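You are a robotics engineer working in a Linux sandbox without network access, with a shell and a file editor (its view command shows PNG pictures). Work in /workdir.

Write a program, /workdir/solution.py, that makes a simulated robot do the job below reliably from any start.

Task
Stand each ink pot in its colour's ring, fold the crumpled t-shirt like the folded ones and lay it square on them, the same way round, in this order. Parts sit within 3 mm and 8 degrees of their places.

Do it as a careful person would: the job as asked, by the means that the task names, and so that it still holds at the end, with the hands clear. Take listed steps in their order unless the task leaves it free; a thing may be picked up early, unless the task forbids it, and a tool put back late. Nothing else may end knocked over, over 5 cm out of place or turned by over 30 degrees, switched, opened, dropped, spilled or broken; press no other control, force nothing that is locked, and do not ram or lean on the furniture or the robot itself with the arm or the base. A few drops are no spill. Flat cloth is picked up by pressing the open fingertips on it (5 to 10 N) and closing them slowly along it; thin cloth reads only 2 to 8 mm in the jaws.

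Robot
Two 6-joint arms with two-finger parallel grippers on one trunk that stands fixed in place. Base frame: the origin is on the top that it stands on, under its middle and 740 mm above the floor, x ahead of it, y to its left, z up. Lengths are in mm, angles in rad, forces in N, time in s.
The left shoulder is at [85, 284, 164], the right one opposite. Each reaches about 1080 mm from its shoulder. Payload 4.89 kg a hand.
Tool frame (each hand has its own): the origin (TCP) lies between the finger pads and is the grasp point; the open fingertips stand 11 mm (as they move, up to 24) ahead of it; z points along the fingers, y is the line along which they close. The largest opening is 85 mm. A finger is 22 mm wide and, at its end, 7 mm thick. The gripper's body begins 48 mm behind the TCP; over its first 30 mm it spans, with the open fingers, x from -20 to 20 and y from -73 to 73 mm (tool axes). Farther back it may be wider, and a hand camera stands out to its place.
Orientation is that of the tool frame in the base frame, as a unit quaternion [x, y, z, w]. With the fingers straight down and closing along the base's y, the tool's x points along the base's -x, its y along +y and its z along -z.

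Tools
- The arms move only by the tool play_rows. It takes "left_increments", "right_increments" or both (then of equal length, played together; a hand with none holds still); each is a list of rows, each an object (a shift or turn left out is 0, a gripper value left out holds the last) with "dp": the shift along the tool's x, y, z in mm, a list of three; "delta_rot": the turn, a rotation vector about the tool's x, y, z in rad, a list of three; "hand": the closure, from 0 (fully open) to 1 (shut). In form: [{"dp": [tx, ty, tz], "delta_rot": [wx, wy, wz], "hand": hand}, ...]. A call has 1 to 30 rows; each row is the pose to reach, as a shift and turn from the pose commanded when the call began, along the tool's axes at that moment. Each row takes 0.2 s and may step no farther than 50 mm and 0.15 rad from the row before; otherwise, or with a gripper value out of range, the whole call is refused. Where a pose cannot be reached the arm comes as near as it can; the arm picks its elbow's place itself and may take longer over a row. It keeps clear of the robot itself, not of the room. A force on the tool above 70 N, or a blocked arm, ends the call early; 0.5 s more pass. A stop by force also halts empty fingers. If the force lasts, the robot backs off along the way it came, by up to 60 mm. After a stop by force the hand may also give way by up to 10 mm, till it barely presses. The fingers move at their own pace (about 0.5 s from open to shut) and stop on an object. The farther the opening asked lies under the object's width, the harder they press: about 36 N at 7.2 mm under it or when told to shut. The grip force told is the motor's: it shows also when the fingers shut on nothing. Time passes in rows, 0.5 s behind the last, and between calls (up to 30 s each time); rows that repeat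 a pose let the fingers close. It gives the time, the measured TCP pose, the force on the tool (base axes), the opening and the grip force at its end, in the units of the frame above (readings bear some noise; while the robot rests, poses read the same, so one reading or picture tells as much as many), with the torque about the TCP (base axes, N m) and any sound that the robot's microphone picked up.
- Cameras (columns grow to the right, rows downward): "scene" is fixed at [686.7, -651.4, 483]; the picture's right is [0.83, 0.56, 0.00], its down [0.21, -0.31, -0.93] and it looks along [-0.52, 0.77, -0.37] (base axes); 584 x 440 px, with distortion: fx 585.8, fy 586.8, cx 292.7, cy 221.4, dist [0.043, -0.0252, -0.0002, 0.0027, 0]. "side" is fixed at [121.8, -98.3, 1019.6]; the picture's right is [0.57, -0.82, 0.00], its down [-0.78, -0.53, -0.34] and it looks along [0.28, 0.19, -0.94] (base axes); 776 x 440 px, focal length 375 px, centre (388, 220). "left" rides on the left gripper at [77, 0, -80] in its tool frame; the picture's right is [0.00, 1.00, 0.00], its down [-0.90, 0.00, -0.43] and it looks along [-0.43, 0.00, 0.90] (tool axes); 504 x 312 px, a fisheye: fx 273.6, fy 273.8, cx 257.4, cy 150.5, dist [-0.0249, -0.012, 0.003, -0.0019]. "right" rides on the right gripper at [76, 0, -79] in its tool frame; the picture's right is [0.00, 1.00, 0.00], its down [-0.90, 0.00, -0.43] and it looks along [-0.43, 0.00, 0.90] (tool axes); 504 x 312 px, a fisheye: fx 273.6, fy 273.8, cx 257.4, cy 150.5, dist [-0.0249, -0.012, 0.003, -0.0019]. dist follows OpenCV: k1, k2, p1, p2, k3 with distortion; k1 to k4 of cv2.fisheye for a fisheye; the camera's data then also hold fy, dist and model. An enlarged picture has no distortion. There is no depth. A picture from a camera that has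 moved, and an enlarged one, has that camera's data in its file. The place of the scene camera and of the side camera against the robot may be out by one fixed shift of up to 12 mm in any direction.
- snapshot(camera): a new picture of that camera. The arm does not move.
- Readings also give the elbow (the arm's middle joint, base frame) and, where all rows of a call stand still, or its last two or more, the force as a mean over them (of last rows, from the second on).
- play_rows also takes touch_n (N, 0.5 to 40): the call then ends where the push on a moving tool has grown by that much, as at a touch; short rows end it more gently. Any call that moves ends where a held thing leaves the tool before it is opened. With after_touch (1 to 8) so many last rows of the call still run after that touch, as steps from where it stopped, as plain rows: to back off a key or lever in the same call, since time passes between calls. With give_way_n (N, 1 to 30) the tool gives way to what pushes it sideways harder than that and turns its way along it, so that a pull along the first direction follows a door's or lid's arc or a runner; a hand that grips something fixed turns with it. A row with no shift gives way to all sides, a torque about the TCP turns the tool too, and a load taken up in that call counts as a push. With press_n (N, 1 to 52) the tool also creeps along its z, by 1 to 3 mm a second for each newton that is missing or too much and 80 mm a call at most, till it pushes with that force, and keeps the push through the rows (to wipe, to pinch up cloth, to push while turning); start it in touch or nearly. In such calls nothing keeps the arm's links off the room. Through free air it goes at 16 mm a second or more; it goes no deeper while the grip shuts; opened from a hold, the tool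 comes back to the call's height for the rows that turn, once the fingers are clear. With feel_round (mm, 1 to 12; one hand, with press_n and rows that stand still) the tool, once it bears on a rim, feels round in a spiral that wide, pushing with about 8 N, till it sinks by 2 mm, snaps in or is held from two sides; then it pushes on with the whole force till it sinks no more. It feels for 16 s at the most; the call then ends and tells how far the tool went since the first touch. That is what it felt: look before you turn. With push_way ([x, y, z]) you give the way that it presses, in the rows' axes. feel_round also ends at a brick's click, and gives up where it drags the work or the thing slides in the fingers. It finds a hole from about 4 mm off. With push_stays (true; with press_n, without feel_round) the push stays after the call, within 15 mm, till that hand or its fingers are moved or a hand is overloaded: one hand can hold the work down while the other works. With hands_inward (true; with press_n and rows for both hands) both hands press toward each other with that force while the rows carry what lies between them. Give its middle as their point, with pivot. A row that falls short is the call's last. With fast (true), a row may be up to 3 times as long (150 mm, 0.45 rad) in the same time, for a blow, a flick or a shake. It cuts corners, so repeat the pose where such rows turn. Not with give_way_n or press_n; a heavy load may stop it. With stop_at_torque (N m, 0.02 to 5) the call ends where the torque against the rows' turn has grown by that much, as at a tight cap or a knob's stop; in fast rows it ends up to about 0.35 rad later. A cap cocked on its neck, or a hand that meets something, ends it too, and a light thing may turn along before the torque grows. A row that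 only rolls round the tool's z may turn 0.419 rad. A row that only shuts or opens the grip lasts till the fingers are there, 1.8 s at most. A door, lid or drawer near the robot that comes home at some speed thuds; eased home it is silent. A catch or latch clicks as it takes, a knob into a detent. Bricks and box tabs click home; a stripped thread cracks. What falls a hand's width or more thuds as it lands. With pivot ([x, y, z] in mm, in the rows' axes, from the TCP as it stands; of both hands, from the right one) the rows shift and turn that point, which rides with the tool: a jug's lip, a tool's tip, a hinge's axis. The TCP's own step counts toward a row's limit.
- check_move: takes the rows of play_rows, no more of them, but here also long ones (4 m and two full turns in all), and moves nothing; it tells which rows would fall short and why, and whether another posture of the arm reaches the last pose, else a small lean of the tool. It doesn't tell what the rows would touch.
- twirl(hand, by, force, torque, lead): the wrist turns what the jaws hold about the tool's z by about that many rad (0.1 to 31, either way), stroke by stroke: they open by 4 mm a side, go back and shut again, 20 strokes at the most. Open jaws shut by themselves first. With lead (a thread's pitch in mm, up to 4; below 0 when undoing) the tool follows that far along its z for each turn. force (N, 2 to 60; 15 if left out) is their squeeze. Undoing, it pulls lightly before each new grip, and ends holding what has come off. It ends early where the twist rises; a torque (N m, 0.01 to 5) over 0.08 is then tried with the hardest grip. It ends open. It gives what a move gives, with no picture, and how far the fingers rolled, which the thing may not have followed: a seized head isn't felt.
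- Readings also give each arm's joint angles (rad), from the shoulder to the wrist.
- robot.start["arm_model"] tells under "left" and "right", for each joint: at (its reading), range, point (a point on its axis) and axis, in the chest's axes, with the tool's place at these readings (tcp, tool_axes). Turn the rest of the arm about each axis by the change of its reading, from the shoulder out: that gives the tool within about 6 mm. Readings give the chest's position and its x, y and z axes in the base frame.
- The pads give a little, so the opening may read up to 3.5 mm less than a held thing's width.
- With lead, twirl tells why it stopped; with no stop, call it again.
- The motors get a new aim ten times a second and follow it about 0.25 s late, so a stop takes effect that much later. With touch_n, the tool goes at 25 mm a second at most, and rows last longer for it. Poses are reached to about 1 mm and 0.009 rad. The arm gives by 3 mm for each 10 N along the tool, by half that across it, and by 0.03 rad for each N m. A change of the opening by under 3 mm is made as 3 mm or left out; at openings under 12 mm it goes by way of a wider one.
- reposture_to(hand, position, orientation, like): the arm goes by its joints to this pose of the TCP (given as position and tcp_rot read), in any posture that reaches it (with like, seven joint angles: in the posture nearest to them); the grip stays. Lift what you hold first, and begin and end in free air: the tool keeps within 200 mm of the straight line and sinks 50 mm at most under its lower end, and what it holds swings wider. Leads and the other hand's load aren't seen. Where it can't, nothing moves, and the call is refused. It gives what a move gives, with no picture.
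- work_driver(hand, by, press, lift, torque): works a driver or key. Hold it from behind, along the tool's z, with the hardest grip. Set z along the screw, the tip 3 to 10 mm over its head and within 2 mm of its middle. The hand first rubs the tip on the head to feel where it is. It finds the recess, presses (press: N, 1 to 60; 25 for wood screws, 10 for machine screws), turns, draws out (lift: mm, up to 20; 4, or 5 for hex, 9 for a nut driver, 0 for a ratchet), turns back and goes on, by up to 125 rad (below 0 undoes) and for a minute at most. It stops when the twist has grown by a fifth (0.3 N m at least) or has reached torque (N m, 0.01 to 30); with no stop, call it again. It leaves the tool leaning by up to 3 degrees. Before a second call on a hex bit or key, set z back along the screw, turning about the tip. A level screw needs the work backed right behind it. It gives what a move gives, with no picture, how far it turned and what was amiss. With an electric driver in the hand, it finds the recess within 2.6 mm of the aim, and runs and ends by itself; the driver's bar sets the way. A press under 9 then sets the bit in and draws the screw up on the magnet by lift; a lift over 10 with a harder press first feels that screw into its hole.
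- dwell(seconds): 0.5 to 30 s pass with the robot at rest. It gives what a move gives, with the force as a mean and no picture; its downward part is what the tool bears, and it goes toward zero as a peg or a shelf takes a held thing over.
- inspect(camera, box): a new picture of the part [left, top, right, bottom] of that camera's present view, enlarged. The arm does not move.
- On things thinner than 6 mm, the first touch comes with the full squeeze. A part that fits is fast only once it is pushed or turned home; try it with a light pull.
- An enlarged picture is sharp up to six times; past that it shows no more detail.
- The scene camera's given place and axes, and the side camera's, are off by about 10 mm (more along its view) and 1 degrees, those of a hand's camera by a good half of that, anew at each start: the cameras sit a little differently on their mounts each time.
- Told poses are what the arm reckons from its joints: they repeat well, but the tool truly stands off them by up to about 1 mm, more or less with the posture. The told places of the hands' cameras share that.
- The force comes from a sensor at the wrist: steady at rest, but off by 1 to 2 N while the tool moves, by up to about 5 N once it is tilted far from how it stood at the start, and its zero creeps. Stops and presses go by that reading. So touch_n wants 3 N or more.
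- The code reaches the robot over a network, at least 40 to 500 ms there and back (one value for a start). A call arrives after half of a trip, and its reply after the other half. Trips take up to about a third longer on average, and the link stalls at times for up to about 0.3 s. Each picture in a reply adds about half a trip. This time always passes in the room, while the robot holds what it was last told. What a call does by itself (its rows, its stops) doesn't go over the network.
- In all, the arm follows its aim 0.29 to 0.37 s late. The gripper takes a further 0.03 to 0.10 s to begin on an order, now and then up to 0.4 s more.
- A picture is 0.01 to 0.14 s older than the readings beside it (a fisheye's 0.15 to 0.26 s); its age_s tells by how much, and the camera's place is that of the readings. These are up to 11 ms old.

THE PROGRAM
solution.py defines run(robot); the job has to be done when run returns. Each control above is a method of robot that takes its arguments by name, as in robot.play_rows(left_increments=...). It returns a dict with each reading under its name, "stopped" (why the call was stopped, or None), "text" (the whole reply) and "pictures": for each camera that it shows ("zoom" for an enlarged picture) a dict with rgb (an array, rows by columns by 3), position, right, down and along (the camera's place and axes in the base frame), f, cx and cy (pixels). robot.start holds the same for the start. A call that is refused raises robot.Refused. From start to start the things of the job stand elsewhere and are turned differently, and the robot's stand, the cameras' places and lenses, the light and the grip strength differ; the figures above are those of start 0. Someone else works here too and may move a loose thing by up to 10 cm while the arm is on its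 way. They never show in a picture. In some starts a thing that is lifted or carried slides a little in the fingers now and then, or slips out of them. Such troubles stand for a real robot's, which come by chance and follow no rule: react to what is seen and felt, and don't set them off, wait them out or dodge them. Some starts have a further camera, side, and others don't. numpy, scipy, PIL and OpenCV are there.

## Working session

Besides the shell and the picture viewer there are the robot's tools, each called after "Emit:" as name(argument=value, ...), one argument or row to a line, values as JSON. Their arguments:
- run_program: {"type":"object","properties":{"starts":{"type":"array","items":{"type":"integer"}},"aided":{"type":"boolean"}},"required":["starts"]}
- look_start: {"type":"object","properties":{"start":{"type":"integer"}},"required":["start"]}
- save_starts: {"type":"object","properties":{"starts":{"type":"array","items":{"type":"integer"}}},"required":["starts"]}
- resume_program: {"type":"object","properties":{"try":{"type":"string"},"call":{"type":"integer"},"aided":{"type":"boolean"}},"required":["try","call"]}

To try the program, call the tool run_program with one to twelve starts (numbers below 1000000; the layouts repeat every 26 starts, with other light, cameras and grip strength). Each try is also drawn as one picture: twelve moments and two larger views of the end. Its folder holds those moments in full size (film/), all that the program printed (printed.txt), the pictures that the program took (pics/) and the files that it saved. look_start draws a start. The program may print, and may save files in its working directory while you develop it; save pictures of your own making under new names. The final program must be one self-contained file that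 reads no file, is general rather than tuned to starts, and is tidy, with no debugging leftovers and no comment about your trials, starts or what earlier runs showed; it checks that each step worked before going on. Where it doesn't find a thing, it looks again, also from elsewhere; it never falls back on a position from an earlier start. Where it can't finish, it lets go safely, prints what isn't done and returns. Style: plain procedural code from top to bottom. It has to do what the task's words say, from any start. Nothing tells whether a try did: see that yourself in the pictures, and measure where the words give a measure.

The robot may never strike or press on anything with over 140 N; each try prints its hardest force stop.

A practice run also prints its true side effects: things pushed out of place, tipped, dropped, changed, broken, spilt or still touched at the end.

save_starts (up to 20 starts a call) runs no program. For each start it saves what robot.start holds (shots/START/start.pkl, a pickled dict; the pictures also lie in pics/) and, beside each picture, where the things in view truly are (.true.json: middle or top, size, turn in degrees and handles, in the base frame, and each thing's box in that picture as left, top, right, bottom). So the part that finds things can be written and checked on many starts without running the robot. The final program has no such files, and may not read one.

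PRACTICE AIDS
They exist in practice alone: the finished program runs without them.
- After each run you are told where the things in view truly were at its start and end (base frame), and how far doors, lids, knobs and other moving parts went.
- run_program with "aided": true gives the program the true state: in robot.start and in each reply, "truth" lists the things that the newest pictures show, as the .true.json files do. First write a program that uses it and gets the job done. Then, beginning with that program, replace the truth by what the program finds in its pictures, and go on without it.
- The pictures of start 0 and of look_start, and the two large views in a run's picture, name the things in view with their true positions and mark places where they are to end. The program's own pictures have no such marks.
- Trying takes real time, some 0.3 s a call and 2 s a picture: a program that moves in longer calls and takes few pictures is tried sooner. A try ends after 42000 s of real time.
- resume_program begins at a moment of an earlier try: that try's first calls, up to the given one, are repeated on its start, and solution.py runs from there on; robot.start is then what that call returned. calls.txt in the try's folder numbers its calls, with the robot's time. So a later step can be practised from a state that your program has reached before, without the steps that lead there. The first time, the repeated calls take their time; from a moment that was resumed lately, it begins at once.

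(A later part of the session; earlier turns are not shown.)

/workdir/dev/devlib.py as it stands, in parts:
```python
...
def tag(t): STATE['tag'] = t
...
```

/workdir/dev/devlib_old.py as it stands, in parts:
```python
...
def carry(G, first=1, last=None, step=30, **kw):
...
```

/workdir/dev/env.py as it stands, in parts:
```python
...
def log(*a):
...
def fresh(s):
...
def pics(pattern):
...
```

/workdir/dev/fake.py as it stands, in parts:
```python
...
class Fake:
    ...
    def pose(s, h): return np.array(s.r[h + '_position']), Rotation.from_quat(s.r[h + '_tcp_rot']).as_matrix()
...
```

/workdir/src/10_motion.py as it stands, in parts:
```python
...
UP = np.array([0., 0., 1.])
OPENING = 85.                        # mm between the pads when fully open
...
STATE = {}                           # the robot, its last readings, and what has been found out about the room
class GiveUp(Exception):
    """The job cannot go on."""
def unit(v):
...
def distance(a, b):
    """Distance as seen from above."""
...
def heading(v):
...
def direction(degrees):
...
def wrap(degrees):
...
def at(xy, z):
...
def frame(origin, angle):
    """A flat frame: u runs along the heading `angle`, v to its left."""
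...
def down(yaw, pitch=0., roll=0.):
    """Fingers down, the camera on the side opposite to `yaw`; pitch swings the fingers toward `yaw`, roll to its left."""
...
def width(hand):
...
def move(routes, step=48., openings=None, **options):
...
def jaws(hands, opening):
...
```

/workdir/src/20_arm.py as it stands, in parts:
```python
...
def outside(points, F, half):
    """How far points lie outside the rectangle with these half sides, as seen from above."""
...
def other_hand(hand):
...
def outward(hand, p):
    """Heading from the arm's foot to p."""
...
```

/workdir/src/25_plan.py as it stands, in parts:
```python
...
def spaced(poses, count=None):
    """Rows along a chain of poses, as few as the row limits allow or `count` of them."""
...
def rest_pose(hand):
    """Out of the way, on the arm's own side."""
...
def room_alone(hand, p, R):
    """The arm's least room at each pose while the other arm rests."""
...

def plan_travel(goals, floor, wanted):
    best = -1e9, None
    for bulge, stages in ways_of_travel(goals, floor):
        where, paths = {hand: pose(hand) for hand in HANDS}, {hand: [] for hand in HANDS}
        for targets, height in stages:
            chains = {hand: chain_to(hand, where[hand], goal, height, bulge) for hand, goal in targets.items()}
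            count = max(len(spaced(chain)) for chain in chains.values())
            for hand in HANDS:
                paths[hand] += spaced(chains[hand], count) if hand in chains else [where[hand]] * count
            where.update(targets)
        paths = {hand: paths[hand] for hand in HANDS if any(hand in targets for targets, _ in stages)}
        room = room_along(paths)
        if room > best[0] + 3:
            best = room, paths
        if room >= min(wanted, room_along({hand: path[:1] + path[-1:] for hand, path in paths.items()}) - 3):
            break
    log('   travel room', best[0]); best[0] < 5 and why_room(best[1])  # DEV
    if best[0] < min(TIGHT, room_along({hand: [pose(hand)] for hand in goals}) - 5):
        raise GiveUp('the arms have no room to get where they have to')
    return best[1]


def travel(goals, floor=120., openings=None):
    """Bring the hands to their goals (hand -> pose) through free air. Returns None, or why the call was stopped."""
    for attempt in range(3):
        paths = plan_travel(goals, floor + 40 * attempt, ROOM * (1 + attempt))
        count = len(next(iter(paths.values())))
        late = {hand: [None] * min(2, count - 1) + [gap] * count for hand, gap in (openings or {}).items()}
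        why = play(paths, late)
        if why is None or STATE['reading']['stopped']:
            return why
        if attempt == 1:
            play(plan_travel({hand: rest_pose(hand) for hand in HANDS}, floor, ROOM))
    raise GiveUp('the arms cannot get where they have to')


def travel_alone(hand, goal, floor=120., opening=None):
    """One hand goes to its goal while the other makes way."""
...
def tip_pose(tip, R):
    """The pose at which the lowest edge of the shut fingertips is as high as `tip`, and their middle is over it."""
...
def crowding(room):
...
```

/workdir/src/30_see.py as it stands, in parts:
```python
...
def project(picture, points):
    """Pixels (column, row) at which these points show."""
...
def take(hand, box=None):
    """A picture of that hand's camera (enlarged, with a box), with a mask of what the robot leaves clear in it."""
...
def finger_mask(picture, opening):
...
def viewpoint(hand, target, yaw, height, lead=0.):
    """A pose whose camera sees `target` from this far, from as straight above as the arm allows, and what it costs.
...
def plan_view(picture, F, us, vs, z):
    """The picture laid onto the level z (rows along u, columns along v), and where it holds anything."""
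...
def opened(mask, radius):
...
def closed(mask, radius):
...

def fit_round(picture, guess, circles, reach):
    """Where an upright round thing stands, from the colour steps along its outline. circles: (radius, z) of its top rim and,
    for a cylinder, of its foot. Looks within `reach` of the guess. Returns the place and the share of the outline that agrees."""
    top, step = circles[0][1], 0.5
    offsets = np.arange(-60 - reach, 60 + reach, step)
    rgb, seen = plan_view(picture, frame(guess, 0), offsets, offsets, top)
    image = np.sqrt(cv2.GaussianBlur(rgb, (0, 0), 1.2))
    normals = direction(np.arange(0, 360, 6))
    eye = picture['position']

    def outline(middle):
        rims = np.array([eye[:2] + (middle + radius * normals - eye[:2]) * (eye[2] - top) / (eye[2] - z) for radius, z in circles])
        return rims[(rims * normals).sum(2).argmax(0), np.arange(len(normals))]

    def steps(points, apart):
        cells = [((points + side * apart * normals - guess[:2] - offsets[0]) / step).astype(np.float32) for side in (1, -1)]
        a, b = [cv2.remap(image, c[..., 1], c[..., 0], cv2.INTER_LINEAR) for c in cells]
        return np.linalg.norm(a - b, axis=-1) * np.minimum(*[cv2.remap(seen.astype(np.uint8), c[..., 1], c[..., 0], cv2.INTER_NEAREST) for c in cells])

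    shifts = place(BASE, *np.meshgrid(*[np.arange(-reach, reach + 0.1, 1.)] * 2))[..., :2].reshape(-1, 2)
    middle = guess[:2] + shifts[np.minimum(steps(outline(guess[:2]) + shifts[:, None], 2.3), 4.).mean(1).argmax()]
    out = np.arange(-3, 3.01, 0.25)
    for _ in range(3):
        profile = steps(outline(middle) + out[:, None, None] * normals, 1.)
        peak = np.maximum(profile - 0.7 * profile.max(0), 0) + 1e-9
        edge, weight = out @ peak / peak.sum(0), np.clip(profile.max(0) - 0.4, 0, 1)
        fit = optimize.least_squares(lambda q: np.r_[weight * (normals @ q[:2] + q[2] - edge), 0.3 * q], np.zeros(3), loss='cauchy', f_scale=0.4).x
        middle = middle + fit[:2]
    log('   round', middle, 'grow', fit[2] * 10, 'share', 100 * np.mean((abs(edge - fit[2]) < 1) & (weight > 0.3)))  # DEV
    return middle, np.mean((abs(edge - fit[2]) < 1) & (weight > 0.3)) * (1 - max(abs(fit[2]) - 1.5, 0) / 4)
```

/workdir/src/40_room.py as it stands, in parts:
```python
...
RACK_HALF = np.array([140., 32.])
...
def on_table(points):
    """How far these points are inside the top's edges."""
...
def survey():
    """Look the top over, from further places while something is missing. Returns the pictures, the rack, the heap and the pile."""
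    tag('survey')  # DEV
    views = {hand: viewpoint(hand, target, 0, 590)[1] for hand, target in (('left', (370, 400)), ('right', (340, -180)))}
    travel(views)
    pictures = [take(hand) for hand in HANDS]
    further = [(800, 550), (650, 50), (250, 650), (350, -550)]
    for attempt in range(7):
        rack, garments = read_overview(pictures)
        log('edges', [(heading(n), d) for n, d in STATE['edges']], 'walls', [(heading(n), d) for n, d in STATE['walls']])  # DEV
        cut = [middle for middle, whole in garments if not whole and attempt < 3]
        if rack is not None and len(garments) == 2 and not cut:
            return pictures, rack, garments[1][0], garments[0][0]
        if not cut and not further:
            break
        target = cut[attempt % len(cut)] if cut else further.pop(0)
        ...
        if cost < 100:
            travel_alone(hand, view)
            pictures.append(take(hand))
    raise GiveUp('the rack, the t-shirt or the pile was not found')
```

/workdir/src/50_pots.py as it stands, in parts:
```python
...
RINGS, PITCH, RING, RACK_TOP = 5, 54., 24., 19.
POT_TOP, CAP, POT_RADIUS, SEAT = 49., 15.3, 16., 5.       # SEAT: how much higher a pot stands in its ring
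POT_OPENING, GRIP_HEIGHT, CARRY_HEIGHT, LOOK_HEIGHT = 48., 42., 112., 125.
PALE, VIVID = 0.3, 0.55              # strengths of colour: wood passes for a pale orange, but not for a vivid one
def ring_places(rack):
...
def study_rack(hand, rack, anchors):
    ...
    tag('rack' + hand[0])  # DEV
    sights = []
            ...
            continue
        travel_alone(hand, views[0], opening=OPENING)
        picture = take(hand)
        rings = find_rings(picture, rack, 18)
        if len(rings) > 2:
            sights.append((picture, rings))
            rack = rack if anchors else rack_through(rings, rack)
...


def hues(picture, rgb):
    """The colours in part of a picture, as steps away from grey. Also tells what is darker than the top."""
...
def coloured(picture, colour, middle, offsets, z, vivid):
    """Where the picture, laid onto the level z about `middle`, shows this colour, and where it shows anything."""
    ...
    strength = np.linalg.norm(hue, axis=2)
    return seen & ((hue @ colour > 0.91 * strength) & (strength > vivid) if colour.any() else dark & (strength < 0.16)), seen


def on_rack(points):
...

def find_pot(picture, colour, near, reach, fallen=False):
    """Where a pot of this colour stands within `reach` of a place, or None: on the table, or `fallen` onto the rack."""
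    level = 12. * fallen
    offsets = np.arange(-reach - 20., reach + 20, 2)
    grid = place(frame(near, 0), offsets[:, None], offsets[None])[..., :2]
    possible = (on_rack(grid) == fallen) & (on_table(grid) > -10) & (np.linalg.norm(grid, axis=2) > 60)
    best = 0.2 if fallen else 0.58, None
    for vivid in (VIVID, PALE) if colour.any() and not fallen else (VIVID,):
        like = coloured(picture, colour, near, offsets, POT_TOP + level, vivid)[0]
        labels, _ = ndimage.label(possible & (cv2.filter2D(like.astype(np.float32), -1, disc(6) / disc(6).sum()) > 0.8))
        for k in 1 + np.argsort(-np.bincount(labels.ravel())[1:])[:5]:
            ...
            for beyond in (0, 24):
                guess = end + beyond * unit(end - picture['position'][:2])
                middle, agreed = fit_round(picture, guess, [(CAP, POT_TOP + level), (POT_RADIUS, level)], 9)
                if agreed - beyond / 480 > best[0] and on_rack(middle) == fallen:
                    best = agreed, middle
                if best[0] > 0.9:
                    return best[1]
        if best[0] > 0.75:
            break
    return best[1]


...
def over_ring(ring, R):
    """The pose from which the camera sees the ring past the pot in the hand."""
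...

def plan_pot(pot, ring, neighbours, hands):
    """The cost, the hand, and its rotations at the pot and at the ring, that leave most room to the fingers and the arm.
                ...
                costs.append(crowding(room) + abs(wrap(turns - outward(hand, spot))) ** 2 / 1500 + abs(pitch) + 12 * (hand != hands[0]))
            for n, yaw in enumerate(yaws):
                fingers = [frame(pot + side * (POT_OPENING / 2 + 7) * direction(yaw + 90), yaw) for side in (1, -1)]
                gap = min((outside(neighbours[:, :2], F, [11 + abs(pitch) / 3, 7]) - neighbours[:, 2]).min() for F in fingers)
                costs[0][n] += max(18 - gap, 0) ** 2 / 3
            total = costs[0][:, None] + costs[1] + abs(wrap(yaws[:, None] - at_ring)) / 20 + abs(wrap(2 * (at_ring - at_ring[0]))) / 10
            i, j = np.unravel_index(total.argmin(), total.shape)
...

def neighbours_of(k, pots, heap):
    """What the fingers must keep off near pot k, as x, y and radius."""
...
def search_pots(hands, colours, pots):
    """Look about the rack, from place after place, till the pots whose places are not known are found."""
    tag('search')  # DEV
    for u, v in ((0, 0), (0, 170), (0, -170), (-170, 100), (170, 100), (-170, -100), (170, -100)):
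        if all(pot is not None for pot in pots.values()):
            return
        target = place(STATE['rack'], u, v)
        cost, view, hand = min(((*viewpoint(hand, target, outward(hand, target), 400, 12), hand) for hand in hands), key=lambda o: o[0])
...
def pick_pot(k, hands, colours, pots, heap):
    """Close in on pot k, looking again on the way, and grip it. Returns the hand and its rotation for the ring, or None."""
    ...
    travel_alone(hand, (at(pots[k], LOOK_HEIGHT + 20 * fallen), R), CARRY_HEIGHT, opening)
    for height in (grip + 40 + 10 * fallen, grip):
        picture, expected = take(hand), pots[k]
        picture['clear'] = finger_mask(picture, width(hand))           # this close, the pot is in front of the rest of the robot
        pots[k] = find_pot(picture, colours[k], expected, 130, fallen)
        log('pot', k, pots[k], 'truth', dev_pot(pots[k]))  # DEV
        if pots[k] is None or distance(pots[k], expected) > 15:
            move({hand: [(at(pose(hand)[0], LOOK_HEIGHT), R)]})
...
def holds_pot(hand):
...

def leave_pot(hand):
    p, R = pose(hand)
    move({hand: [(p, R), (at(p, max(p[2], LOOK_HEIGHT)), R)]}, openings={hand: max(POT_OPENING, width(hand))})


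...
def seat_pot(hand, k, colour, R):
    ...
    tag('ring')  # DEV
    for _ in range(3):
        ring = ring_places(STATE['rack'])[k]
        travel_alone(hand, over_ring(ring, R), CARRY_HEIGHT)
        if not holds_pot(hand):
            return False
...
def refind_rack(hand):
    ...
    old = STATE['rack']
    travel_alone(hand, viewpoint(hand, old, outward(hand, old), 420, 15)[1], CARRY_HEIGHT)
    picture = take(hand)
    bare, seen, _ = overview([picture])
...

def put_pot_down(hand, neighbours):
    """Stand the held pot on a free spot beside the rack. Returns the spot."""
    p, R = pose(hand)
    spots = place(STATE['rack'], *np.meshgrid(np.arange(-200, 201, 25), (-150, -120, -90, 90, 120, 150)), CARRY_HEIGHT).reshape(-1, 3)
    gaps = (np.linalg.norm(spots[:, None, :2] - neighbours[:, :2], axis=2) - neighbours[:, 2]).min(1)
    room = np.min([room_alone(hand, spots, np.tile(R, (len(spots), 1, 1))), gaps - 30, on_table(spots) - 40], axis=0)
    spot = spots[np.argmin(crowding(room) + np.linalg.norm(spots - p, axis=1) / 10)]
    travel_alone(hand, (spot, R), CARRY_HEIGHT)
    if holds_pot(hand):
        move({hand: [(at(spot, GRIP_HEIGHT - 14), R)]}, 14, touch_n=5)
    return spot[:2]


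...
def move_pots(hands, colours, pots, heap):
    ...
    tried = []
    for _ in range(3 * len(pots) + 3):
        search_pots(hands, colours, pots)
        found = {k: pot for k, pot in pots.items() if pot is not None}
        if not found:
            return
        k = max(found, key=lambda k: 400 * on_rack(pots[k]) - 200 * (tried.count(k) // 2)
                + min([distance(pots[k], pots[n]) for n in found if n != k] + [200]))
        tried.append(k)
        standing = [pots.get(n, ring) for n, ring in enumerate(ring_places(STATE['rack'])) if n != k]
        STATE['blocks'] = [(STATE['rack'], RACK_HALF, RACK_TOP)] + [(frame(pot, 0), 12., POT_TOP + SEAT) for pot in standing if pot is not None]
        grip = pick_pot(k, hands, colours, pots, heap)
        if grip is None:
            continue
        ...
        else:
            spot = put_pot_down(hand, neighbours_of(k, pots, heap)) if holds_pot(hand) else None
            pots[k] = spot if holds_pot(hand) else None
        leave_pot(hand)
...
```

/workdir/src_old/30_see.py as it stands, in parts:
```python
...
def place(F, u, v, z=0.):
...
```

View /workdir/view/a.png

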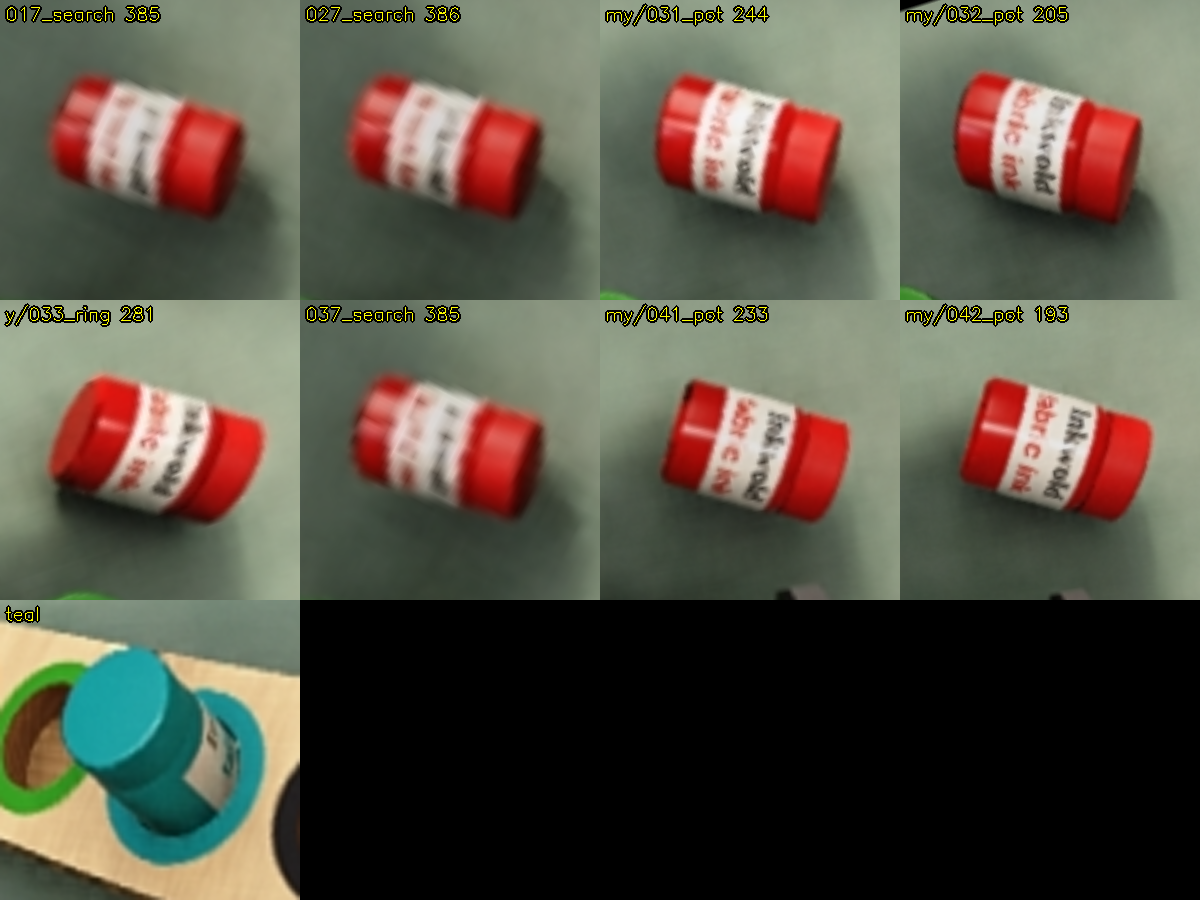

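```bash
cd /workdir; export OMP_NUM_THREADS=1; cat > dev/t_hue2.py <<'EOF'
import os; os.environ['QUIET']='1'
exec(open('/workdir/dev/env.py').read())
from collections import defaultdict
D=defaultdict(list)
def H(c): r,g,b=c; return np.degrees(np.arctan2(np.sqrt(3)*(g-b),2*r-g-b))
for run in sorted(sum([glob.glob('/workdir/runs/'+a+'_start*') for a in sys.argv[1:]],[])):
    s=int(run.split('start')[-1]); fresh(s); n=0; row=defaultdict(list)
    for p,r,truth,f in pics(os.path.basename(run)+'/my/0[0-2]*.pkl'):
        if 'clear' not in p or f[:-4].split('_')[-1] not in ('pot','search','rackl','rackr','check'): continue
        for k in ('red','orange'):
            if k+' ink pot' not in truth: continue
            c=truth[k+' ink pot']['centre']; off=np.arange(-24.,25); rgb,seen=plan_view(p,frame(c,0),off,off,c[2]+24.5); cap=np.hypot(off[:,None],off)<9
            if not seen[cap].all(): continue
            h,_=hues(p,rgb); m=np.median(h[cap],0)
            if np.linalg.norm(m)>.55 and -100<heading(m)<30: row[k].append((heading(m),H(np.median(rgb[cap],0)),*np.median(rgb[cap],0)))
    line=[l for l in open(run+'/log.txt') if l.startswith('colours')]
    if not line or len(row)<2: continue
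    cs=sorted(heading(c) for c in eval(line[0].split('x10')[1].split('pots')[0]) if c[0]>0)
    o,r_=np.array(row['orange']),np.array(row['red'])
    print(run[-11:],'rings',np.round(cs),'log: orange',np.round(np.percentile(o[:,0],[0,50,100])),'red',np.round(np.percentile(r_[:,0],[0,100])),' hsv: orange',np.round(np.percentile(o[:,1],[0,50,100])),'red',np.round(np.percentile(r_[:,1],[0,100])),o[o[:,0].argmax(),2:].astype(int))
EOF
python3 dev/t_hue2.py 036 035 032
```

```text
032_start29 rings [-65. -10.] log: orange [-68. -66. -63.] red [-5. -2.]  hsv: orange [23. 26. 29.] red [1. 2.] [252 117  26]
032_start31 rings [-7.] log: orange [-64. -64. -62.] red [-5. -2.]  hsv: orange [23. 26. 28.] red [1. 4.] [250 112  22]
032_start34 rings [-61.  -7.] log: orange [-63. -59. -54.] red [-5. -3.]  hsv: orange [16. 22. 25.] red [1. 2.] [235  79  15]
035_start58 rings [-59.  -7.] log: orange [-60. -51. -44.] red [-5. -1.]  hsv: orange [11. 18. 22.] red [1. 2.] [156  34   4]
035_start61 rings [-57.  -7.] log: orange [-54. -48. -40.] red [-4. -0.]  hsv: orange [16. 19. 23.] red [0. 1.] [176  80  41]
036_start50 rings [-64. -10.] log: orange [-65. -62. -54.] red [-6. -3.]  hsv: orange [18. 24. 27.] red [1. 2.] [254 139  58]
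036_start55 rings [-57.  -9.] log: orange [-63. -58. -53.] red [-5. -2.]  hsv: orange [19. 22. 27.] red [1. 2.] [229 104  37]
036_start56 rings [-61.  -7.] log: orange [-67. -60. -52.] red [-5. -1.]  hsv: orange [16. 26. 36.] red [1. 2.] [209  66  11]
036_start59 rings [-63. -10.] log: orange [-64. -59. -55.] red [-6. -4.]  hsv: orange [20. 26. 29.] red [2. 5.] [238  97  21]
036_start60 rings [-63.  -6.] log: orange [-62. -58. -52.] red [-3. -1.]  hsv: orange [14. 26. 29.] red [-0.  1.] [188  54   9]
036_start62 rings [-62. -10.] log: orange [-60. -58. -42.] red [-13.  -3.]  hsv: orange [12. 25. 26.] red [1. 7.] [131  34   6]
036_start65 rings [-67.  -9.] log: orange [-74. -45. -34.] red [-6. -2.]  hsv: orange [10. 13. 35.] red [2. 3.] [119  29   9]
036_start74 rings [-60.  -6.] log: orange [-62. -56. -46.] red [-5. -2.]  hsv: orange [14. 23. 25.] red [0. 1.] [176  54  14]
036_start78 rings [-66.  -9.] log: orange [-64. -58. -50.] red [-5. -2.]  hsv: orange [15. 26. 27.] red [1. 3.] [162  58  14]
036_start83 rings [-59.  -8.] log: orange [-60. -57. -55.] red [-5. -1.]  hsv: orange [19. 26. 30.] red [1. 3.] [227 157  92]
036_start87 rings [-68.  -9.] log: orange [-60. -60. -58.] red [-4. -1.]  hsv: orange [28. 29. 29.] red [1. 2.] [255 168  92]
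```

```bash
cd /workdir; cp -r src src_bak_0140; python3 - <<'EOF'
import re
def sub(f, a, b):
    s=open(f).read(); assert s.count(a)==1,(f,a,s.count(a)); open(f,'w').write(s.replace(a,b))
P='src/25_plan.py'
sub(P,"def plan_travel(goals, floor, wanted):","def plan_travel(goals, floor, wanted, slowness=1):")
sub(P,"count = max(len(spaced(chain)) for chain in chains.values())","count = slowness * max(len(spaced(chain)) for chain in chains.values())")
sub(P,"def travel(goals, floor=120., openings=None):","def travel(goals, floor=120., openings=None, slowness=1):")
sub(P,"ROOM * (1 + attempt))","ROOM * (1 + attempt), slowness)")
S='src/30_see.py'
sub(S,'''def fit_round(picture, guess, circles, reach):''','''def colour_steps(picture, middle, z, reach):
    """A function that tells how much the colour changes across points of the level z, from `apart` before them to as far behind."""
    offsets = np.arange(-reach, reach, 0.5)
    rgb, seen = plan_view(picture, frame(middle, 0), offsets, offsets, z)
    image = np.sqrt(cv2.GaussianBlur(rgb, (0, 0), 1.2))

    def steps(points, normals, apart):
        cells = [(2 * (points + side * apart * normals - middle[:2] + reach)).astype(np.float32) for side in (1, -1)]
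        a, b = [cv2.remap(image, c[..., 1], c[..., 0], cv2.INTER_LINEAR) for c in cells]
        return np.linalg.norm(a - b, axis=-1) * np.minimum(*[cv2.remap(seen.astype(np.uint8), c[..., 1], c[..., 0], cv2.INTER_NEAREST) for c in cells])

    return steps


def nearest_edges(steps, points, normals):
    """How far along its normal the edge near each point lies, and how clear it is (0 to 1)."""
    out = np.arange(-3, 3.01, 0.25)
    profile = steps(points + out[:, None, None] * normals, normals, 1.)
    peak = np.maximum(profile - 0.7 * profile.max(0), 0) + 1e-9
    return out @ peak / peak.sum(0), np.clip(profile.max(0) - 0.4, 0, 1)


def fit_round(picture, guess, circles, reach):''')
sub(S,'''    top, step = circles[0][1], 0.5
    offsets = np.arange(-60 - reach, 60 + reach, step)
    rgb, seen = plan_view(picture, frame(guess, 0), offsets, offsets, top)
    image = np.sqrt(cv2.GaussianBlur(rgb, (0, 0), 1.2))
    normals = direction(np.arange(0, 360, 6))
    eye = picture['position']
''','''    top, eye = circles[0][1], picture['position']
    steps, normals = colour_steps(picture, guess, top, 60. + reach), direction(np.arange(0, 360, 6))
''')
sub(S,'''    def steps(points, apart):
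        cells = [((points + side * apart * normals - guess[:2] - offsets[0]) / step).astype(np.float32) for side in (1, -1)]
        a, b = [cv2.remap(image, c[..., 1], c[..., 0], cv2.INTER_LINEAR) for c in cells]
        return np.linalg.norm(a - b, axis=-1) * np.minimum(*[cv2.remap(seen.astype(np.uint8), c[..., 1], c[..., 0], cv2.INTER_NEAREST) for c in cells])

''','')
sub(S,"shifts[:, None], 2.3), 4.)","shifts[:, None], normals, 2.3), 4.)")
sub(S,'''    out = np.arange(-3, 3.01, 0.25)
    for _ in range(3):
        profile = steps(outline(middle) + out[:, None, None] * normals, 1.)
        peak = np.maximum(profile - 0.7 * profile.max(0), 0) + 1e-9
        edge, weight = out @ peak / peak.sum(0), np.clip(profile.max(0) - 0.4, 0, 1)
''','''    for _ in range(3):
        edge, weight = nearest_edges(steps, outline(middle), normals)
''')
F='src/50_pots.py'
sub(F,'''    return seen & ((hue @ colour > 0.91 * strength) & (strength > vivid) if colour.any() else dark & (strength < 0.16)), seen
''','''    off = wrap(heading(hue.T).T - heading(colour))                     # shade turns a hue one way only: orange toward red
    return seen & ((-16 < off) & (off < 38) & (strength > vivid) if colour.any() else dark & (strength < 0.16)), seen
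''')
sub(F,'''def find_pot(picture, colour, near, reach, fallen=False):
    """Where a pot of this colour stands within `reach` of a place, or None: on the table, or `fallen` onto the rack."""
    level = 12. * fallen
    offsets = np.arange(-reach - 20., reach + 20, 2)
    grid = place(frame(near, 0), offsets[:, None], offsets[None])[..., :2]
    possible = (on_rack(grid) == fallen) & (on_table(grid) > -10) & (np.linalg.norm(grid, axis=2) > 60)
    best = 0.2 if fallen else 0.58, None
    for vivid in (VIVID, PALE) if colour.any() and not fallen else (VIVID,):
        like = coloured(picture, colour, near, offsets, POT_TOP + level, vivid)[0]
''','''def search_grid(near, reach, fallen):
    """Offsets from a place, the points that they lead to, and at which of those a pot can be."""
    offsets = np.arange(-reach - 20., reach + 20, 2)
    grid = place(frame(near, 0), offsets[:, None], offsets[None])[..., :2]
    return offsets, grid, (on_rack(grid) == fallen) & (on_table(grid) > -10) & (np.linalg.norm(grid, axis=2) > 60)


def fit_pot(picture, guess, fallen):
    """Where the pot near `guess` stands, and how well its outline agrees: above 0 if well enough. A fallen one may lean."""
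    middle, agreed = fit_round(picture, guess, [(CAP, POT_TOP + 12 * fallen), (POT_RADIUS, 12 * fallen)], 9)
    return middle, agreed - (0.2 if fallen else 0.58)


def find_pot(picture, colour, near, reach, fallen=False):
    """Where a pot of this colour stands within `reach` of a place, or None: on the table, or `fallen` onto the rack."""
    offsets, grid, possible = search_grid(near, reach, fallen)
    best = 0, None
    for vivid in (VIVID, PALE) if colour.any() and not fallen else (VIVID,):
        like = coloured(picture, colour, near, offsets, POT_TOP + 12 * fallen, vivid)[0]
''')
sub(F,'''                guess = end + beyond * unit(end - picture['position'][:2])
                middle, agreed = fit_round(picture, guess, [(CAP, POT_TOP + level), (POT_RADIUS, level)], 9)
''','''                middle, agreed = fit_pot(picture, end + beyond * unit(end - picture['position'][:2]), fallen)
''')
sub(F,"if best[0] > 0.9:","if best[0] > 0.32:")
sub(F,'''        if best[0] > 0.75:
            break
    return best[1]
''','''        if best[0] > 0.17:
            break
    return best[1]


def find_lying(pictures, colour):
    """The middle of the patch of this colour that is most like a pot on its side in size, or None."""
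    offsets, grid, possible = search_grid(STATE['rack'], 480, False)
    best = 0.7, None
    for picture in pictures:
        like, seen = coloured(picture, colour, STATE['rack'], offsets, POT_RADIUS, VIVID)
        labels, _ = ndimage.label(closed(opened(like & possible, 2), 7))           # the label parts the colour in two
        for k in 1 + np.argsort(-np.bincount(labels.ravel())[1:])[:5]:
            middle, sides, _ = cv2.minAreaRect(grid[labels == k].astype(np.float32))
            unlike = abs(np.log(np.add(sorted(sides), 2) / [2 * POT_RADIUS, POT_TOP])).sum()
            if unlike < best[0]:
                best = unlike, np.array(middle)
    log('lying', best[1], 'unlike x100', 100 * best[0])  # DEV
    return best[1]


def fit_lying(picture, guess):
    """The frame of the pot that lies near `guess`, with u toward its cap, or None. The cap is the narrower end."""
    steps = colour_steps(picture, guess, POT_RADIUS, 65.)
    marks = np.array([(u, side * POT_RADIUS, side * 90) for side in (1, -1) for u in np.arange(-21, 22, 2)]
                     + [(side * POT_TOP / 2, v, 90 - side * 90) for side in (1, -1) for v in np.arange(-12, 13, 3)])
    places = place(frame(guess, 0), *np.meshgrid(*[np.arange(-24, 25)] * 2))[..., :2].reshape(-1, 2)
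    best = -1, None
    for angle in range(0, 180, 4):
        outline = place(frame((0, 0), angle), marks[:, 0], marks[:, 1])[:, :2]
        scores = np.minimum(steps(places[:, None] + outline, direction(angle + marks[:, 2]), 2.), 3.).mean(1)
        if scores.max() > best[0]:
            best = scores.max(), frame(places[scores.argmax()], angle)
    F = best[1]
    edge, clear = nearest_edges(steps, place(F, marks[:, 0], marks[:, 1])[:, :2], direction(F[2] + marks[:, 2]))
    widths = edge[:22] + edge[22:44]
    log('  lies', F, 'score x10', 10 * best[0], 'agree', 100 * np.mean((abs(edge) < 2) & (clear > 0.3)), 'widths x10', np.round(10 * widths))  # DEV
    if np.mean((abs(edge) < 2) & (clear > 0.3)) < 0.65:
        return None
    return frame(F, F[2] + 180 * (np.median(widths[:6]) < np.median(widths[-6:])))
''')
sub(F,'''def plan_pot(pot, ring, neighbours, hands):''','''def finger_cost(spot, yaw, pitch, opening, neighbours):
    """How cramped the open fingers are between the neighbours."""
    fingers = [frame(spot[:2] + side * (opening / 2 + 7) * direction(yaw + 90), yaw) for side in (1, -1)]
    gap = min((outside(neighbours[:, :2], F, [11 + abs(pitch) / 3, 7]) - neighbours[:, 2]).min() for F in fingers)
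    return max(18 - gap, 0) ** 2 / 3


def plan_pot(pot, ring, neighbours, hands):''')
sub(F,'''            for n, yaw in enumerate(yaws):
                fingers = [frame(pot + side * (POT_OPENING / 2 + 7) * direction(yaw + 90), yaw) for side in (1, -1)]
                gap = min((outside(neighbours[:, :2], F, [11 + abs(pitch) / 3, 7]) - neighbours[:, 2]).min() for F in fingers)
                costs[0][n] += max(18 - gap, 0) ** 2 / 3
''','''            costs[0] += [finger_cost(pot, yaw, pitch, POT_OPENING, neighbours) for yaw in yaws]
''')
sub(F,'''def neighbours_of(k, pots, heap):''','''def plan_lying(F, neighbours, hands):
    """The cost, the hand, its pose at a lying pot, the pot's width there, and the pitch at which to put the pot down.
    A quarter turn in pitch stands it up; where there is no room for that, it is first laid on a free spot."""
    grips = [(0, -45, 90), (0, -58, 90), (180, 45, -90), (180, 32, -90)] + [(turn, pitch, 0) for turn in (0, 90, 180, 270) for pitch in (0, -32, -50)]
    options = []
    for hand in hands:
        for turn, pitch, righting in grips:
            p, R = tip_pose(place(F, -10. * bool(righting), 0, 3.), down(F[2] + turn, pitch))
            size = POT_TOP if turn % 180 else 2 * POT_RADIUS
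            room = room_alone(hand, [p, at(p, LOOK_HEIGHT)], [R, R]).min()
            cost = crowding(room) + finger_cost(p, F[2] + turn, pitch, size + 16, neighbours) + (0 if righting else 90 + abs(pitch))
            options.append((cost, hand, (p, R), size, pitch + righting))
    return min(options, key=lambda option: option[0])


def neighbours_of(k, pots, heap):''')
sub(F,'''    """Look about the rack, from place after place, till the pots whose places are not known are found."""
    tag('search')  # DEV
    for u, v in ((0, 0), (0, 170), (0, -170), (-170, 100), (170, 100), (-170, -100), (170, -100)):
        if all(pot is not None for pot in pots.values()):
            return
''','''    """Look about the rack, from place after place, till the pots whose places are not known are found. Returns the pictures."""
    tag('search')  # DEV
    pictures = []
    for u, v in ((0, 0), (0, 170), (0, -170), (-170, 100), (170, 100), (-170, -100), (170, -100)):
        if all(pot is not None for pot in pots.values()):
            break
''')
sub(F,'''            picture = take(hand)
            for fallen in (False, True):
                pots.update({k: find_pot(picture, colours[k], target, 350, fallen) for k in pots if pots[k] is None})
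''','''            pictures.append(take(hand))
            for fallen in (False, True):
                pots.update({k: find_pot(pictures[-1], colours[k], target, 350, fallen) for k in pots if pots[k] is None})
    return pictures
''')
sub(F,'''    for height in (grip + 40 + 10 * fallen, grip):
        picture, expected = take(hand), pots[k]
        picture['clear'] = finger_mask(picture, width(hand))           # this close, the pot is in front of the rest of the robot
        pots[k] = find_pot(picture, colours[k], expected, 130, fallen)
''','''    for height in (grip + 40 + 10 * fallen, grip):
        picture, expected = take(hand), pots[k]
        picture['clear'] = finger_mask(picture, width(hand))           # this close, the pot is in front of the rest of the robot
        middle, agreed = fit_pot(picture, expected, fallen) if height == grip else (None, 0)
        pots[k] = middle if agreed > 0.15 else find_pot(picture, colours[k], expected, 130, fallen)
''')
sub(F,'''def leave_pot(hand):
    p, R = pose(hand)
    move({hand: [(p, R), (at(p, max(p[2], LOOK_HEIGHT)), R)]}, openings={hand: max(POT_OPENING, width(hand))})
''','''def carry(hand, goal):
    travel({hand: goal, other_hand(hand): rest_pose(other_hand(hand))}, CARRY_HEIGHT, slowness=2)


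def leave_pot(hand):
    """Open the fingers, if they are shut, and lift them clear."""
    p, R = pose(hand)
    shut = STATE['reading'][hand + '_finger_force'] > 5
    move({hand: [(p, R), (at(p, max(p[2], LOOK_HEIGHT)), R)]}, openings={hand: max(POT_OPENING, width(hand) + 16 * shut)})
''')
sub(F,"        travel_alone(hand, over_ring(ring, R), CARRY_HEIGHT)\n","        carry(hand, over_ring(ring, R))\n")
sub(F,"    travel_alone(hand, viewpoint(hand, old, outward(hand, old), 420, 15)[1], CARRY_HEIGHT)\n","    carry(hand, viewpoint(hand, old, outward(hand, old), 420, 15)[1])\n")
sub(F,'''def put_pot_down(hand, neighbours):
    """Stand the held pot on a free spot beside the rack. Returns the spot."""
    p, R = pose(hand)
    spots = place(STATE['rack'], *np.meshgrid(np.arange(-200, 201, 25), (-150, -120, -90, 90, 120, 150)), CARRY_HEIGHT).reshape(-1, 3)
    gaps = (np.linalg.norm(spots[:, None, :2] - neighbours[:, :2], axis=2) - neighbours[:, 2]).min(1)
    room = np.min([room_alone(hand, spots, np.tile(R, (len(spots), 1, 1))), gaps - 30, on_table(spots) - 40], axis=0)
    spot = spots[np.argmin(crowding(room) + np.linalg.norm(spots - p, axis=1) / 10)]
    travel_alone(hand, (spot, R), CARRY_HEIGHT)
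    if holds_pot(hand):
        move({hand: [(at(spot, GRIP_HEIGHT - 14), R)]}, 14, touch_n=5)
    return spot[:2]
''','''def put_pot_down(hand, neighbours, pitch):
    """Put the held pot on a free spot beside the rack, with the fingers at this pitch. Returns the spot."""
    p, R = pose(hand)
    spots = place(STATE['rack'], *np.meshgrid(np.arange(-200, 201, 25), (-180, -150, -120, -90, 90, 120, 150, 180)), 30.).reshape(-1, 3)
    gaps = (np.linalg.norm(spots[:, None, :2] - neighbours[:, :2], axis=2) - neighbours[:, 2]).min(1)
    options = []
    for turn in range(-90, 91, 30):
        turned = np.tile(down(heading(R[:, 1]) - 90 + turn, pitch), (len(spots), 1, 1))
        room = np.min([room_alone(hand, spots, turned), room_alone(hand, spots + 82 * UP, turned), gaps - 35, on_table(spots) - 60], axis=0)
        cost = crowding(room) + np.linalg.norm(spots - p, axis=1) / 10 + abs(turn) / 10
        options.append((cost.min(), spots[cost.argmin()], turned[0]))
    _, spot, R = min(options, key=lambda option: option[0])
    carry(hand, (at(spot, CARRY_HEIGHT), R))
    if holds_pot(hand):
        move({hand: [(at(spot, 16), R)]}, 14, touch_n=5)
    return spot[:2]


def right_pot(near, hands, neighbours):
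    """Look straight down at a pot that lies on its side, take it, and put it down on a free spot, upright if the grip allows."""
    tag('lying')  # DEV
    cost, view, hand = min(((*viewpoint(hand, near, outward(hand, near) + turn, 240), hand) for hand in hands for turn in (0, 60, -60)), key=lambda o: o[0])
    if cost > 90:
        return
    travel_alone(hand, view, opening=OPENING)
    picture = take(hand)
    column, row = project(picture, at(near, POT_RADIUS))
    F = fit_lying(take(hand, [int(column - 80), int(row - 70), int(column + 80), int(row + 70)]), near)
    if F is None:
        return
    cost, hand, (p, R), size, pitch = plan_lying(F, neighbours, hands)
    log('lying plan', F, cost, hand, heading(R[:, 1]) - 90 - F[2], np.degrees(np.arcsin(R[2, 0])), size, pitch)  # DEV
    if cost > 400:
        raise GiveUp('an ink pot has fallen over out of reach')
    travel_alone(hand, (at(p, CARRY_HEIGHT), R), CARRY_HEIGHT, size + 16)
    if move({hand: [(p, R)]}, 14, touch_n=6) is None:
        jaws([hand], 0)
        if abs(width(hand) - size) < 3.5:
            put_pot_down(hand, neighbours, pitch)
    leave_pot(hand)
''')
sub(F,'''    for _ in range(3 * len(pots) + 3):
        search_pots(hands, colours, pots)
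        found = {k: pot for k, pot in pots.items() if pot is not None}
        if not found:
            return
        k = max(found, key=lambda k: 400 * on_rack(pots[k]) - 200 * (tried.count(k) // 2)
                + min([distance(pots[k], pots[n]) for n in found if n != k] + [200]))
        tried.append(k)
        standing = [pots.get(n, ring) for n, ring in enumerate(ring_places(STATE['rack'])) if n != k]
        STATE['blocks'] = [(STATE['rack'], RACK_HALF, RACK_TOP)] + [(frame(pot, 0), 12., POT_TOP + SEAT) for pot in standing if pot is not None]
        grip = pick_pot(k, hands, colours, pots, heap)
''','''    for _ in range(3 * len(pots) + 5):
        pictures = search_pots(hands, colours, pots)
        lying = {k: find_lying(pictures, colours[k]) for k in pots if pots[k] is None}
        pots = {k: pot for k, pot in {**pots, **lying}.items() if pot is not None}
        if not pots:
            return
        k = max(pots, key=lambda k: 400 * (on_rack(pots[k]) or k in lying) - 200 * (tried.count(k) // 2)
                + min([distance(pots[k], pots[n]) for n in pots if n != k] + [200]))
        tried.append(k)
        standing = [pots.get(n, ring) for n, ring in enumerate(ring_places(STATE['rack'])) if n != k]
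        STATE['blocks'] = [(STATE['rack'], RACK_HALF, RACK_TOP)] + [(frame(pot, 0), 12., POT_TOP + SEAT) for pot in standing]
        if k in lying:
            right_pot(pots[k], hands, neighbours_of(k, pots, heap))
        grip = None if k in lying else pick_pot(k, hands, colours, pots, heap)
        pots.update(dict.fromkeys(set(lying) & set(pots)))
''')
sub(F,"            spot = put_pot_down(hand, neighbours_of(k, pots, heap)) if holds_pot(hand) else None\n","            spot = put_pot_down(hand, neighbours_of(k, pots, heap), np.degrees(np.arcsin(pose(hand)[1][2, 0]))) if holds_pot(hand) else None\n")
EOF
export OMP_NUM_THREADS=1; time python3 dev/t_pots.py 036 035 032 2>&1 | tail -30; cat dev/b35.py dev/b36.py; sed -n 1,200p dev/fake.py
```

```text
032_start29/my/001_survey.pkl green WRONG [ 323.4 -284. ] [ 212. -233.] True
032_start29/my/006_rackl.pkl orange WRONG [ 216.6 -271.3] [215. -76.] False
032_start31/my/010_pot.pkl red none None [289.  -1.] False
032_start34/my/017_pot.pkl black none None [223. -19.] True
035_start57/my/001_survey.pkl black WRONG [109.9 -33.4] [133. -18.] True
036_start55/my/001_survey.pkl orange WRONG [ 414.7 -270.2] [215. -76.] True
036_start55/my/042_pot.pkl red none None [ 152. -198.] True
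036_start56/my/003_survey.pkl black WRONG [ 543.9 -133.2] [ 533. -105.] True
036_start56/my/014_pot.pkl black none None [547. -44.] False
036_start74/my/001_survey.pkl black WRONG [ 86.1 -71.6] [110. -52.] True
036_start74/my/001_survey.pkl orange WRONG [190.4   6.8] [211.  23.] True
036_start78/my/001_survey.pkl black WRONG [ 371.5 -102.6] [357. -82.] True
036_start78/my/001_survey.pkl orange WRONG [269.6 -96.6] [257. -74.] True
036_start78/my/003_survey.pkl teal WRONG [415.   -7.7] [393.  12.] True
036_start78/my/003_survey.pkl red WRONG [526.6 -29.8] [502. -12.] True
036_start78/my/009_rackl.pkl green WRONG [296.6  11.3] [318.  -2.] False
036_start78/my/009_rackl.pkl orange WRONG [230.8 -67.9] [257. -74.] True
036_start78/my/012_pot.pkl red none None [516.  48.] False
036_start83/my/017_pot.pkl orange none None [484. -25.] True
[(('check', False, False), 5), (('check', True, True), 55), (('pot', False, 'none'), 3), (('pot', True, 'none'), 3), (('pot', True, 'ok'), 258), (('rack', False, 'WRONG'), 2), (('rack', False, 'none'), 275), (('rack', False, 'ok'), 3), (('rack', True, 'WRONG'), 1), (('rack', True, 'none'), 25), (('rack', True, 'ok'), 254), (('sear', False, 'none'), 111), (('sear', True, 'none'), 20), (('sear', True, 'ok'), 146), (('surv', False, 'none'), 57), (('surv', True, 'WRONG'), 10), (('surv', True, 'none'), 25), (('surv', True, 'ok'), 183)]
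[ 9.5 18.5 27.3]
DEVOPT['end'] = True
DEVOPT['skip'] = {'cloth'}
"""Kinematic stand-in for the robot with drawn pictures: checks row limits and reports low clearances."""
import pickle, json, sys, os, numpy as np, cv2, time
from scipy.spatial.transform import Rotation
COL = dict(black=(45, 45, 45), teal=(25, 150, 160), green=(70, 160, 50), orange=(235, 130, 50), red=(200, 30, 25))
class Refused(Exception): pass
class Fake:
    Refused = Refused
    def __init__(s, n, M):
        s.M = M; s.start = pickle.load(open(f'/workdir/shots/{n%26}/start.pkl', 'rb')); T = {}; globals().update({k: M[k] for k in 'place frame local direction heading project rays at'.split()})
        for c in s.start['pictures']:
            for t in json.load(open(f'/workdir/shots/{n%26}/pics/000_{c}.true.json'))['things']: T[t['name']] = t
        s.start['truth'] = list(T.values()); s.r = {k: v for k, v in s.start.items() if k != 'pictures'}; s.T = M['table_frame'](n); s.r['stopped'] = None; s.r['text'] = ''
        s.pots = {c: at(T[c + ' ink pot']['centre'] if c + ' ink pot' in T else place(s.T, 250 + 50 * k, -60), 0) for k, c in enumerate(COL)}; s.held = {}; s.stage = 0; s.cloth = set()
        t = T.get('crumpled cream t-shirt'); oc = t and np.array(t['own_corners'])
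        s.shirt = place(frame(t['centre'], heading(oc[3] - oc[2])) if t else frame(place(s.T, 307, 216), s.T[2] - 65), *np.load('/workdir/dev/heap.npy').T, 8)
    def pose(s, h): return np.array(s.r[h + '_position']), Rotation.from_quat(s.r[h + '_tcp_rot']).as_matrix()
    def shape(s, F, half_l, half_r, z=4): s.shirt = place(F, *np.array(half_l + [(u, -v) for u, v in half_r[::-1]], float).T, z)
    def release(s):
        tips = [s.pose(h)[0] + 24 * s.pose(h)[1][:, 2] for h in ('left', 'right')]; s.stage += 1; K = s.M['STATE']['kept']
        full = [(-430, 0), (-430, 150), (-170, 157), (-130, 198), (-70, 190), (-12, 90), (0, 57), (-12, 0)]; strip = [(-430, 0), (-430, 91), (-12, 91), (0, 57), (-12, 0)]; pk = [(-219, 0), (-219, 91)] + strip[2:]
        F = frame(place(K['flat'], 215, 0), K['flat'][2])
        if s.stage == 1: s.shape(K['swung'], *[[(-140, 0), (-140, 150), (60, 160), (100, 215), (135, 210), (135, 0)]] * 2)
        if s.stage in (2, 3, 4, 5): s.shape(F, *[(full, full), (strip, full), (strip, strip), (pk, pk)][s.stage - 2])
        if s.stage == 6: s.shape(frame(place(K['pile'], 110, 0), K['pile'][2]), pk, pk, 52)
    def play_rows(s, left_increments=None, right_increments=None, **o):
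        M = s.M; r = s.r = dict(s.r); lim = 3 if o.get('fast') else 1; P = {}; r['stopped'] = None; had = len(s.cloth)
        for h, rows in (('left', left_increments), ('right', right_increments)):
            if not rows: continue
            p0, R0 = s.pose(h); P[h] = [(p0, R0)]
            assert len(rows) <= 30
            for w in rows:
                p, R = p0 + R0 @ w['dp'], R0 @ Rotation.from_rotvec(w['delta_rot']).as_matrix()
                assert np.linalg.norm(p - P[h][-1][0]) <= 50*lim and M['angle_between'](R, P[h][-1][1]) <= .15*lim, 'step'
                if h in s.held and p[2] < 47 and o.get('touch_n'): p[2] = 47; r['stopped'] = 'touch'
                P[h].append((p, R))
                if h in s.held: s.pots[s.held[h]] = p - [0, 0, 42]
                if 'hand' in w:
                    r[h+'_width'] = 85*(1-w['hand']); near = [c for c, q in s.pots.items() if np.linalg.norm(q + [0, 0, 42] - p) < 8]
                    if w['hand'] < 1: s.held.pop(h, 0); s.cloth.discard(h)
                    elif near: s.held[h] = near[0]; r[h+'_width'] = 31.6
                    else: s.cloth.add(h); r[h+'_width'] = 8. if s.stage == 5 else 2.8
            r[h+'_position'] = p.tolist(); r[h+'_tcp_rot'] = Rotation.from_matrix(R).as_quat().tolist()
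        if had and not s.cloth: s.release()
        n = max(map(len, P.values())); keep = M['STATE']['walls']; M['true_room'](); room = M['room_along']({h: P[h][1:] for h in P}); M['STATE']['walls'] = keep
        if room < 8: print('   LOW', M['START'], 'call', M['STATE'].get('ncall', 0)+1, round(room), M['STATE'].get('tag'))
        r['time_s'] = round(r['time_s'] + .2*(n-1) + .7, 1)
        return r
    def draw(s, pic, w, h):
        told = pic
        if os.environ.get('MOUNT') and s.hand == 'left': pic = s.M['mounted'](dict(pic, tool=s.pose('left'), told=[np.array(pic[k]) for k in ('position', 'right', 'down', 'along')]), np.array(eval(os.environ['MOUNT']), float))
        k = 2; big = dict(pic, f=pic['f'] * k, fy=pic.get('fy', pic['f']) * k, cx=pic['cx'] * k + .5, cy=pic['cy'] * k + .5); e = pic['position']
        d = rays(big, np.dstack(np.meshgrid(np.arange(w * k), np.arange(h * k)))); q = local(s.T, e + d * (-e[2] / np.minimum(d[..., 2:], -1e-3)))
        im = np.zeros((h * k, w * k, 3), np.uint8); im[:] = (105, 130, 115); im[q[..., 0] > 570] = (170, 125, 85); im[(q[..., 0] < -235) | (q[..., 1] > 825)] = (175, 175, 180)
        def fill(P, c, hull=False):
            if ((P - e) @ pic['along']).min() < 5: return
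            P = np.vstack([np.linspace(a, b, 6) for a, b in zip(P, np.roll(P, -1, 0))]); px = np.round(project(big, P) * 16).astype(np.int32)
            cv2.fillPoly(im, [cv2.convexHull(px) if hull else px], c, shift=4)
        circle = lambda p, r, z: place(frame(p, 0), *(r * direction(np.arange(0, 360, 10))).T, z)
        fill(place(s.T, [237, 517, 517, 237], [-207, -207, -143, -143], 19), (235, 210, 165))
        for n, c in enumerate(COL.values()): fill(circle(place(s.T, 269 + 54 * n, -175), 23.7, 19), c); fill(circle(place(s.T, 269 + 54 * n, -175), 17.5, 19), (150, 110, 70))
        fill(place(frame(place(s.T, 362, 615), s.T[2] + 181), [-110, -110, 98, 110, 98, 110, 98], [-91, 91, 91, 57, 0, -57, -91], 40), (215, 208, 195)); fill(circle(place(s.T, 402, 615), 10, 42), (200, 60, 60))
        fill(s.shirt, (218, 211, 198))
        for c, p in sorted(s.pots.items(), key=lambda t: -np.linalg.norm(t[1] - e)):
            fill(np.vstack([circle(p, 16, 19 if 4 < p[2] < 19 else p[2]), circle(p, 15.3, p[2] + 49)]), tuple(int(.8 * v) for v in COL[c]), True); fill(circle(p, 15.3, p[2] + 49), COL[c])
        return dict(told, rgb=cv2.resize(im, (w, h), interpolation=cv2.INTER_AREA))
    def camera(s, h):
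        s.hand = h; p, R = s.pose(h); a = np.radians(25.5)
        return dict(s.start['pictures'][h], position=p + R @ [77, 0, -80], right=R[:, 1], down=R @ [-np.cos(a), 0, -np.sin(a)], along=R @ [-np.sin(a), 0, np.cos(a)])
    def snapshot(s, camera): return {'pictures': {camera: s.draw(s.camera(camera), 504, 312) if camera in ('left', 'right') else s.start['pictures']['scene']}}
    def inspect(s, camera, box):
        c = s.camera(camera); assert 0 <= box[0] < box[2] <= 504 and 0 <= box[1] < box[3] <= 312
        a = rays(c, np.array([box[0] + box[2], box[1] + box[3]]) / 2); dn = np.cross(a, c['right']); dn /= np.linalg.norm(dn)
        return {'pictures': {'zoom': s.draw(dict(position=c['position'], along=a, down=dn, right=np.cross(dn, a), cx=252, cy=252, f=252 / np.tan((box[2] - box[0]) / 2 / c['f'])), 504, 504)}}
if __name__ == '__main__':
    for n in map(int, sys.argv[1:]):
        d = f'/tmp/fake_start{n}'; os.system(f'rm -rf {d}; mkdir -p {d}'); os.chdir(d); t0 = time.time()
        M = {}; exec(compile(open('/workdir/solution.py').read(), 'solution.py', 'exec'), M); f = Fake(n, M)
        M['run'](f); print(n, 'time', f.r['time_s'], 'stage', f.stage, 'cpu', round(time.time() - t0), flush=True)
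real	1m49.137s
user	1m48.075s
sys	0m2.440s
```

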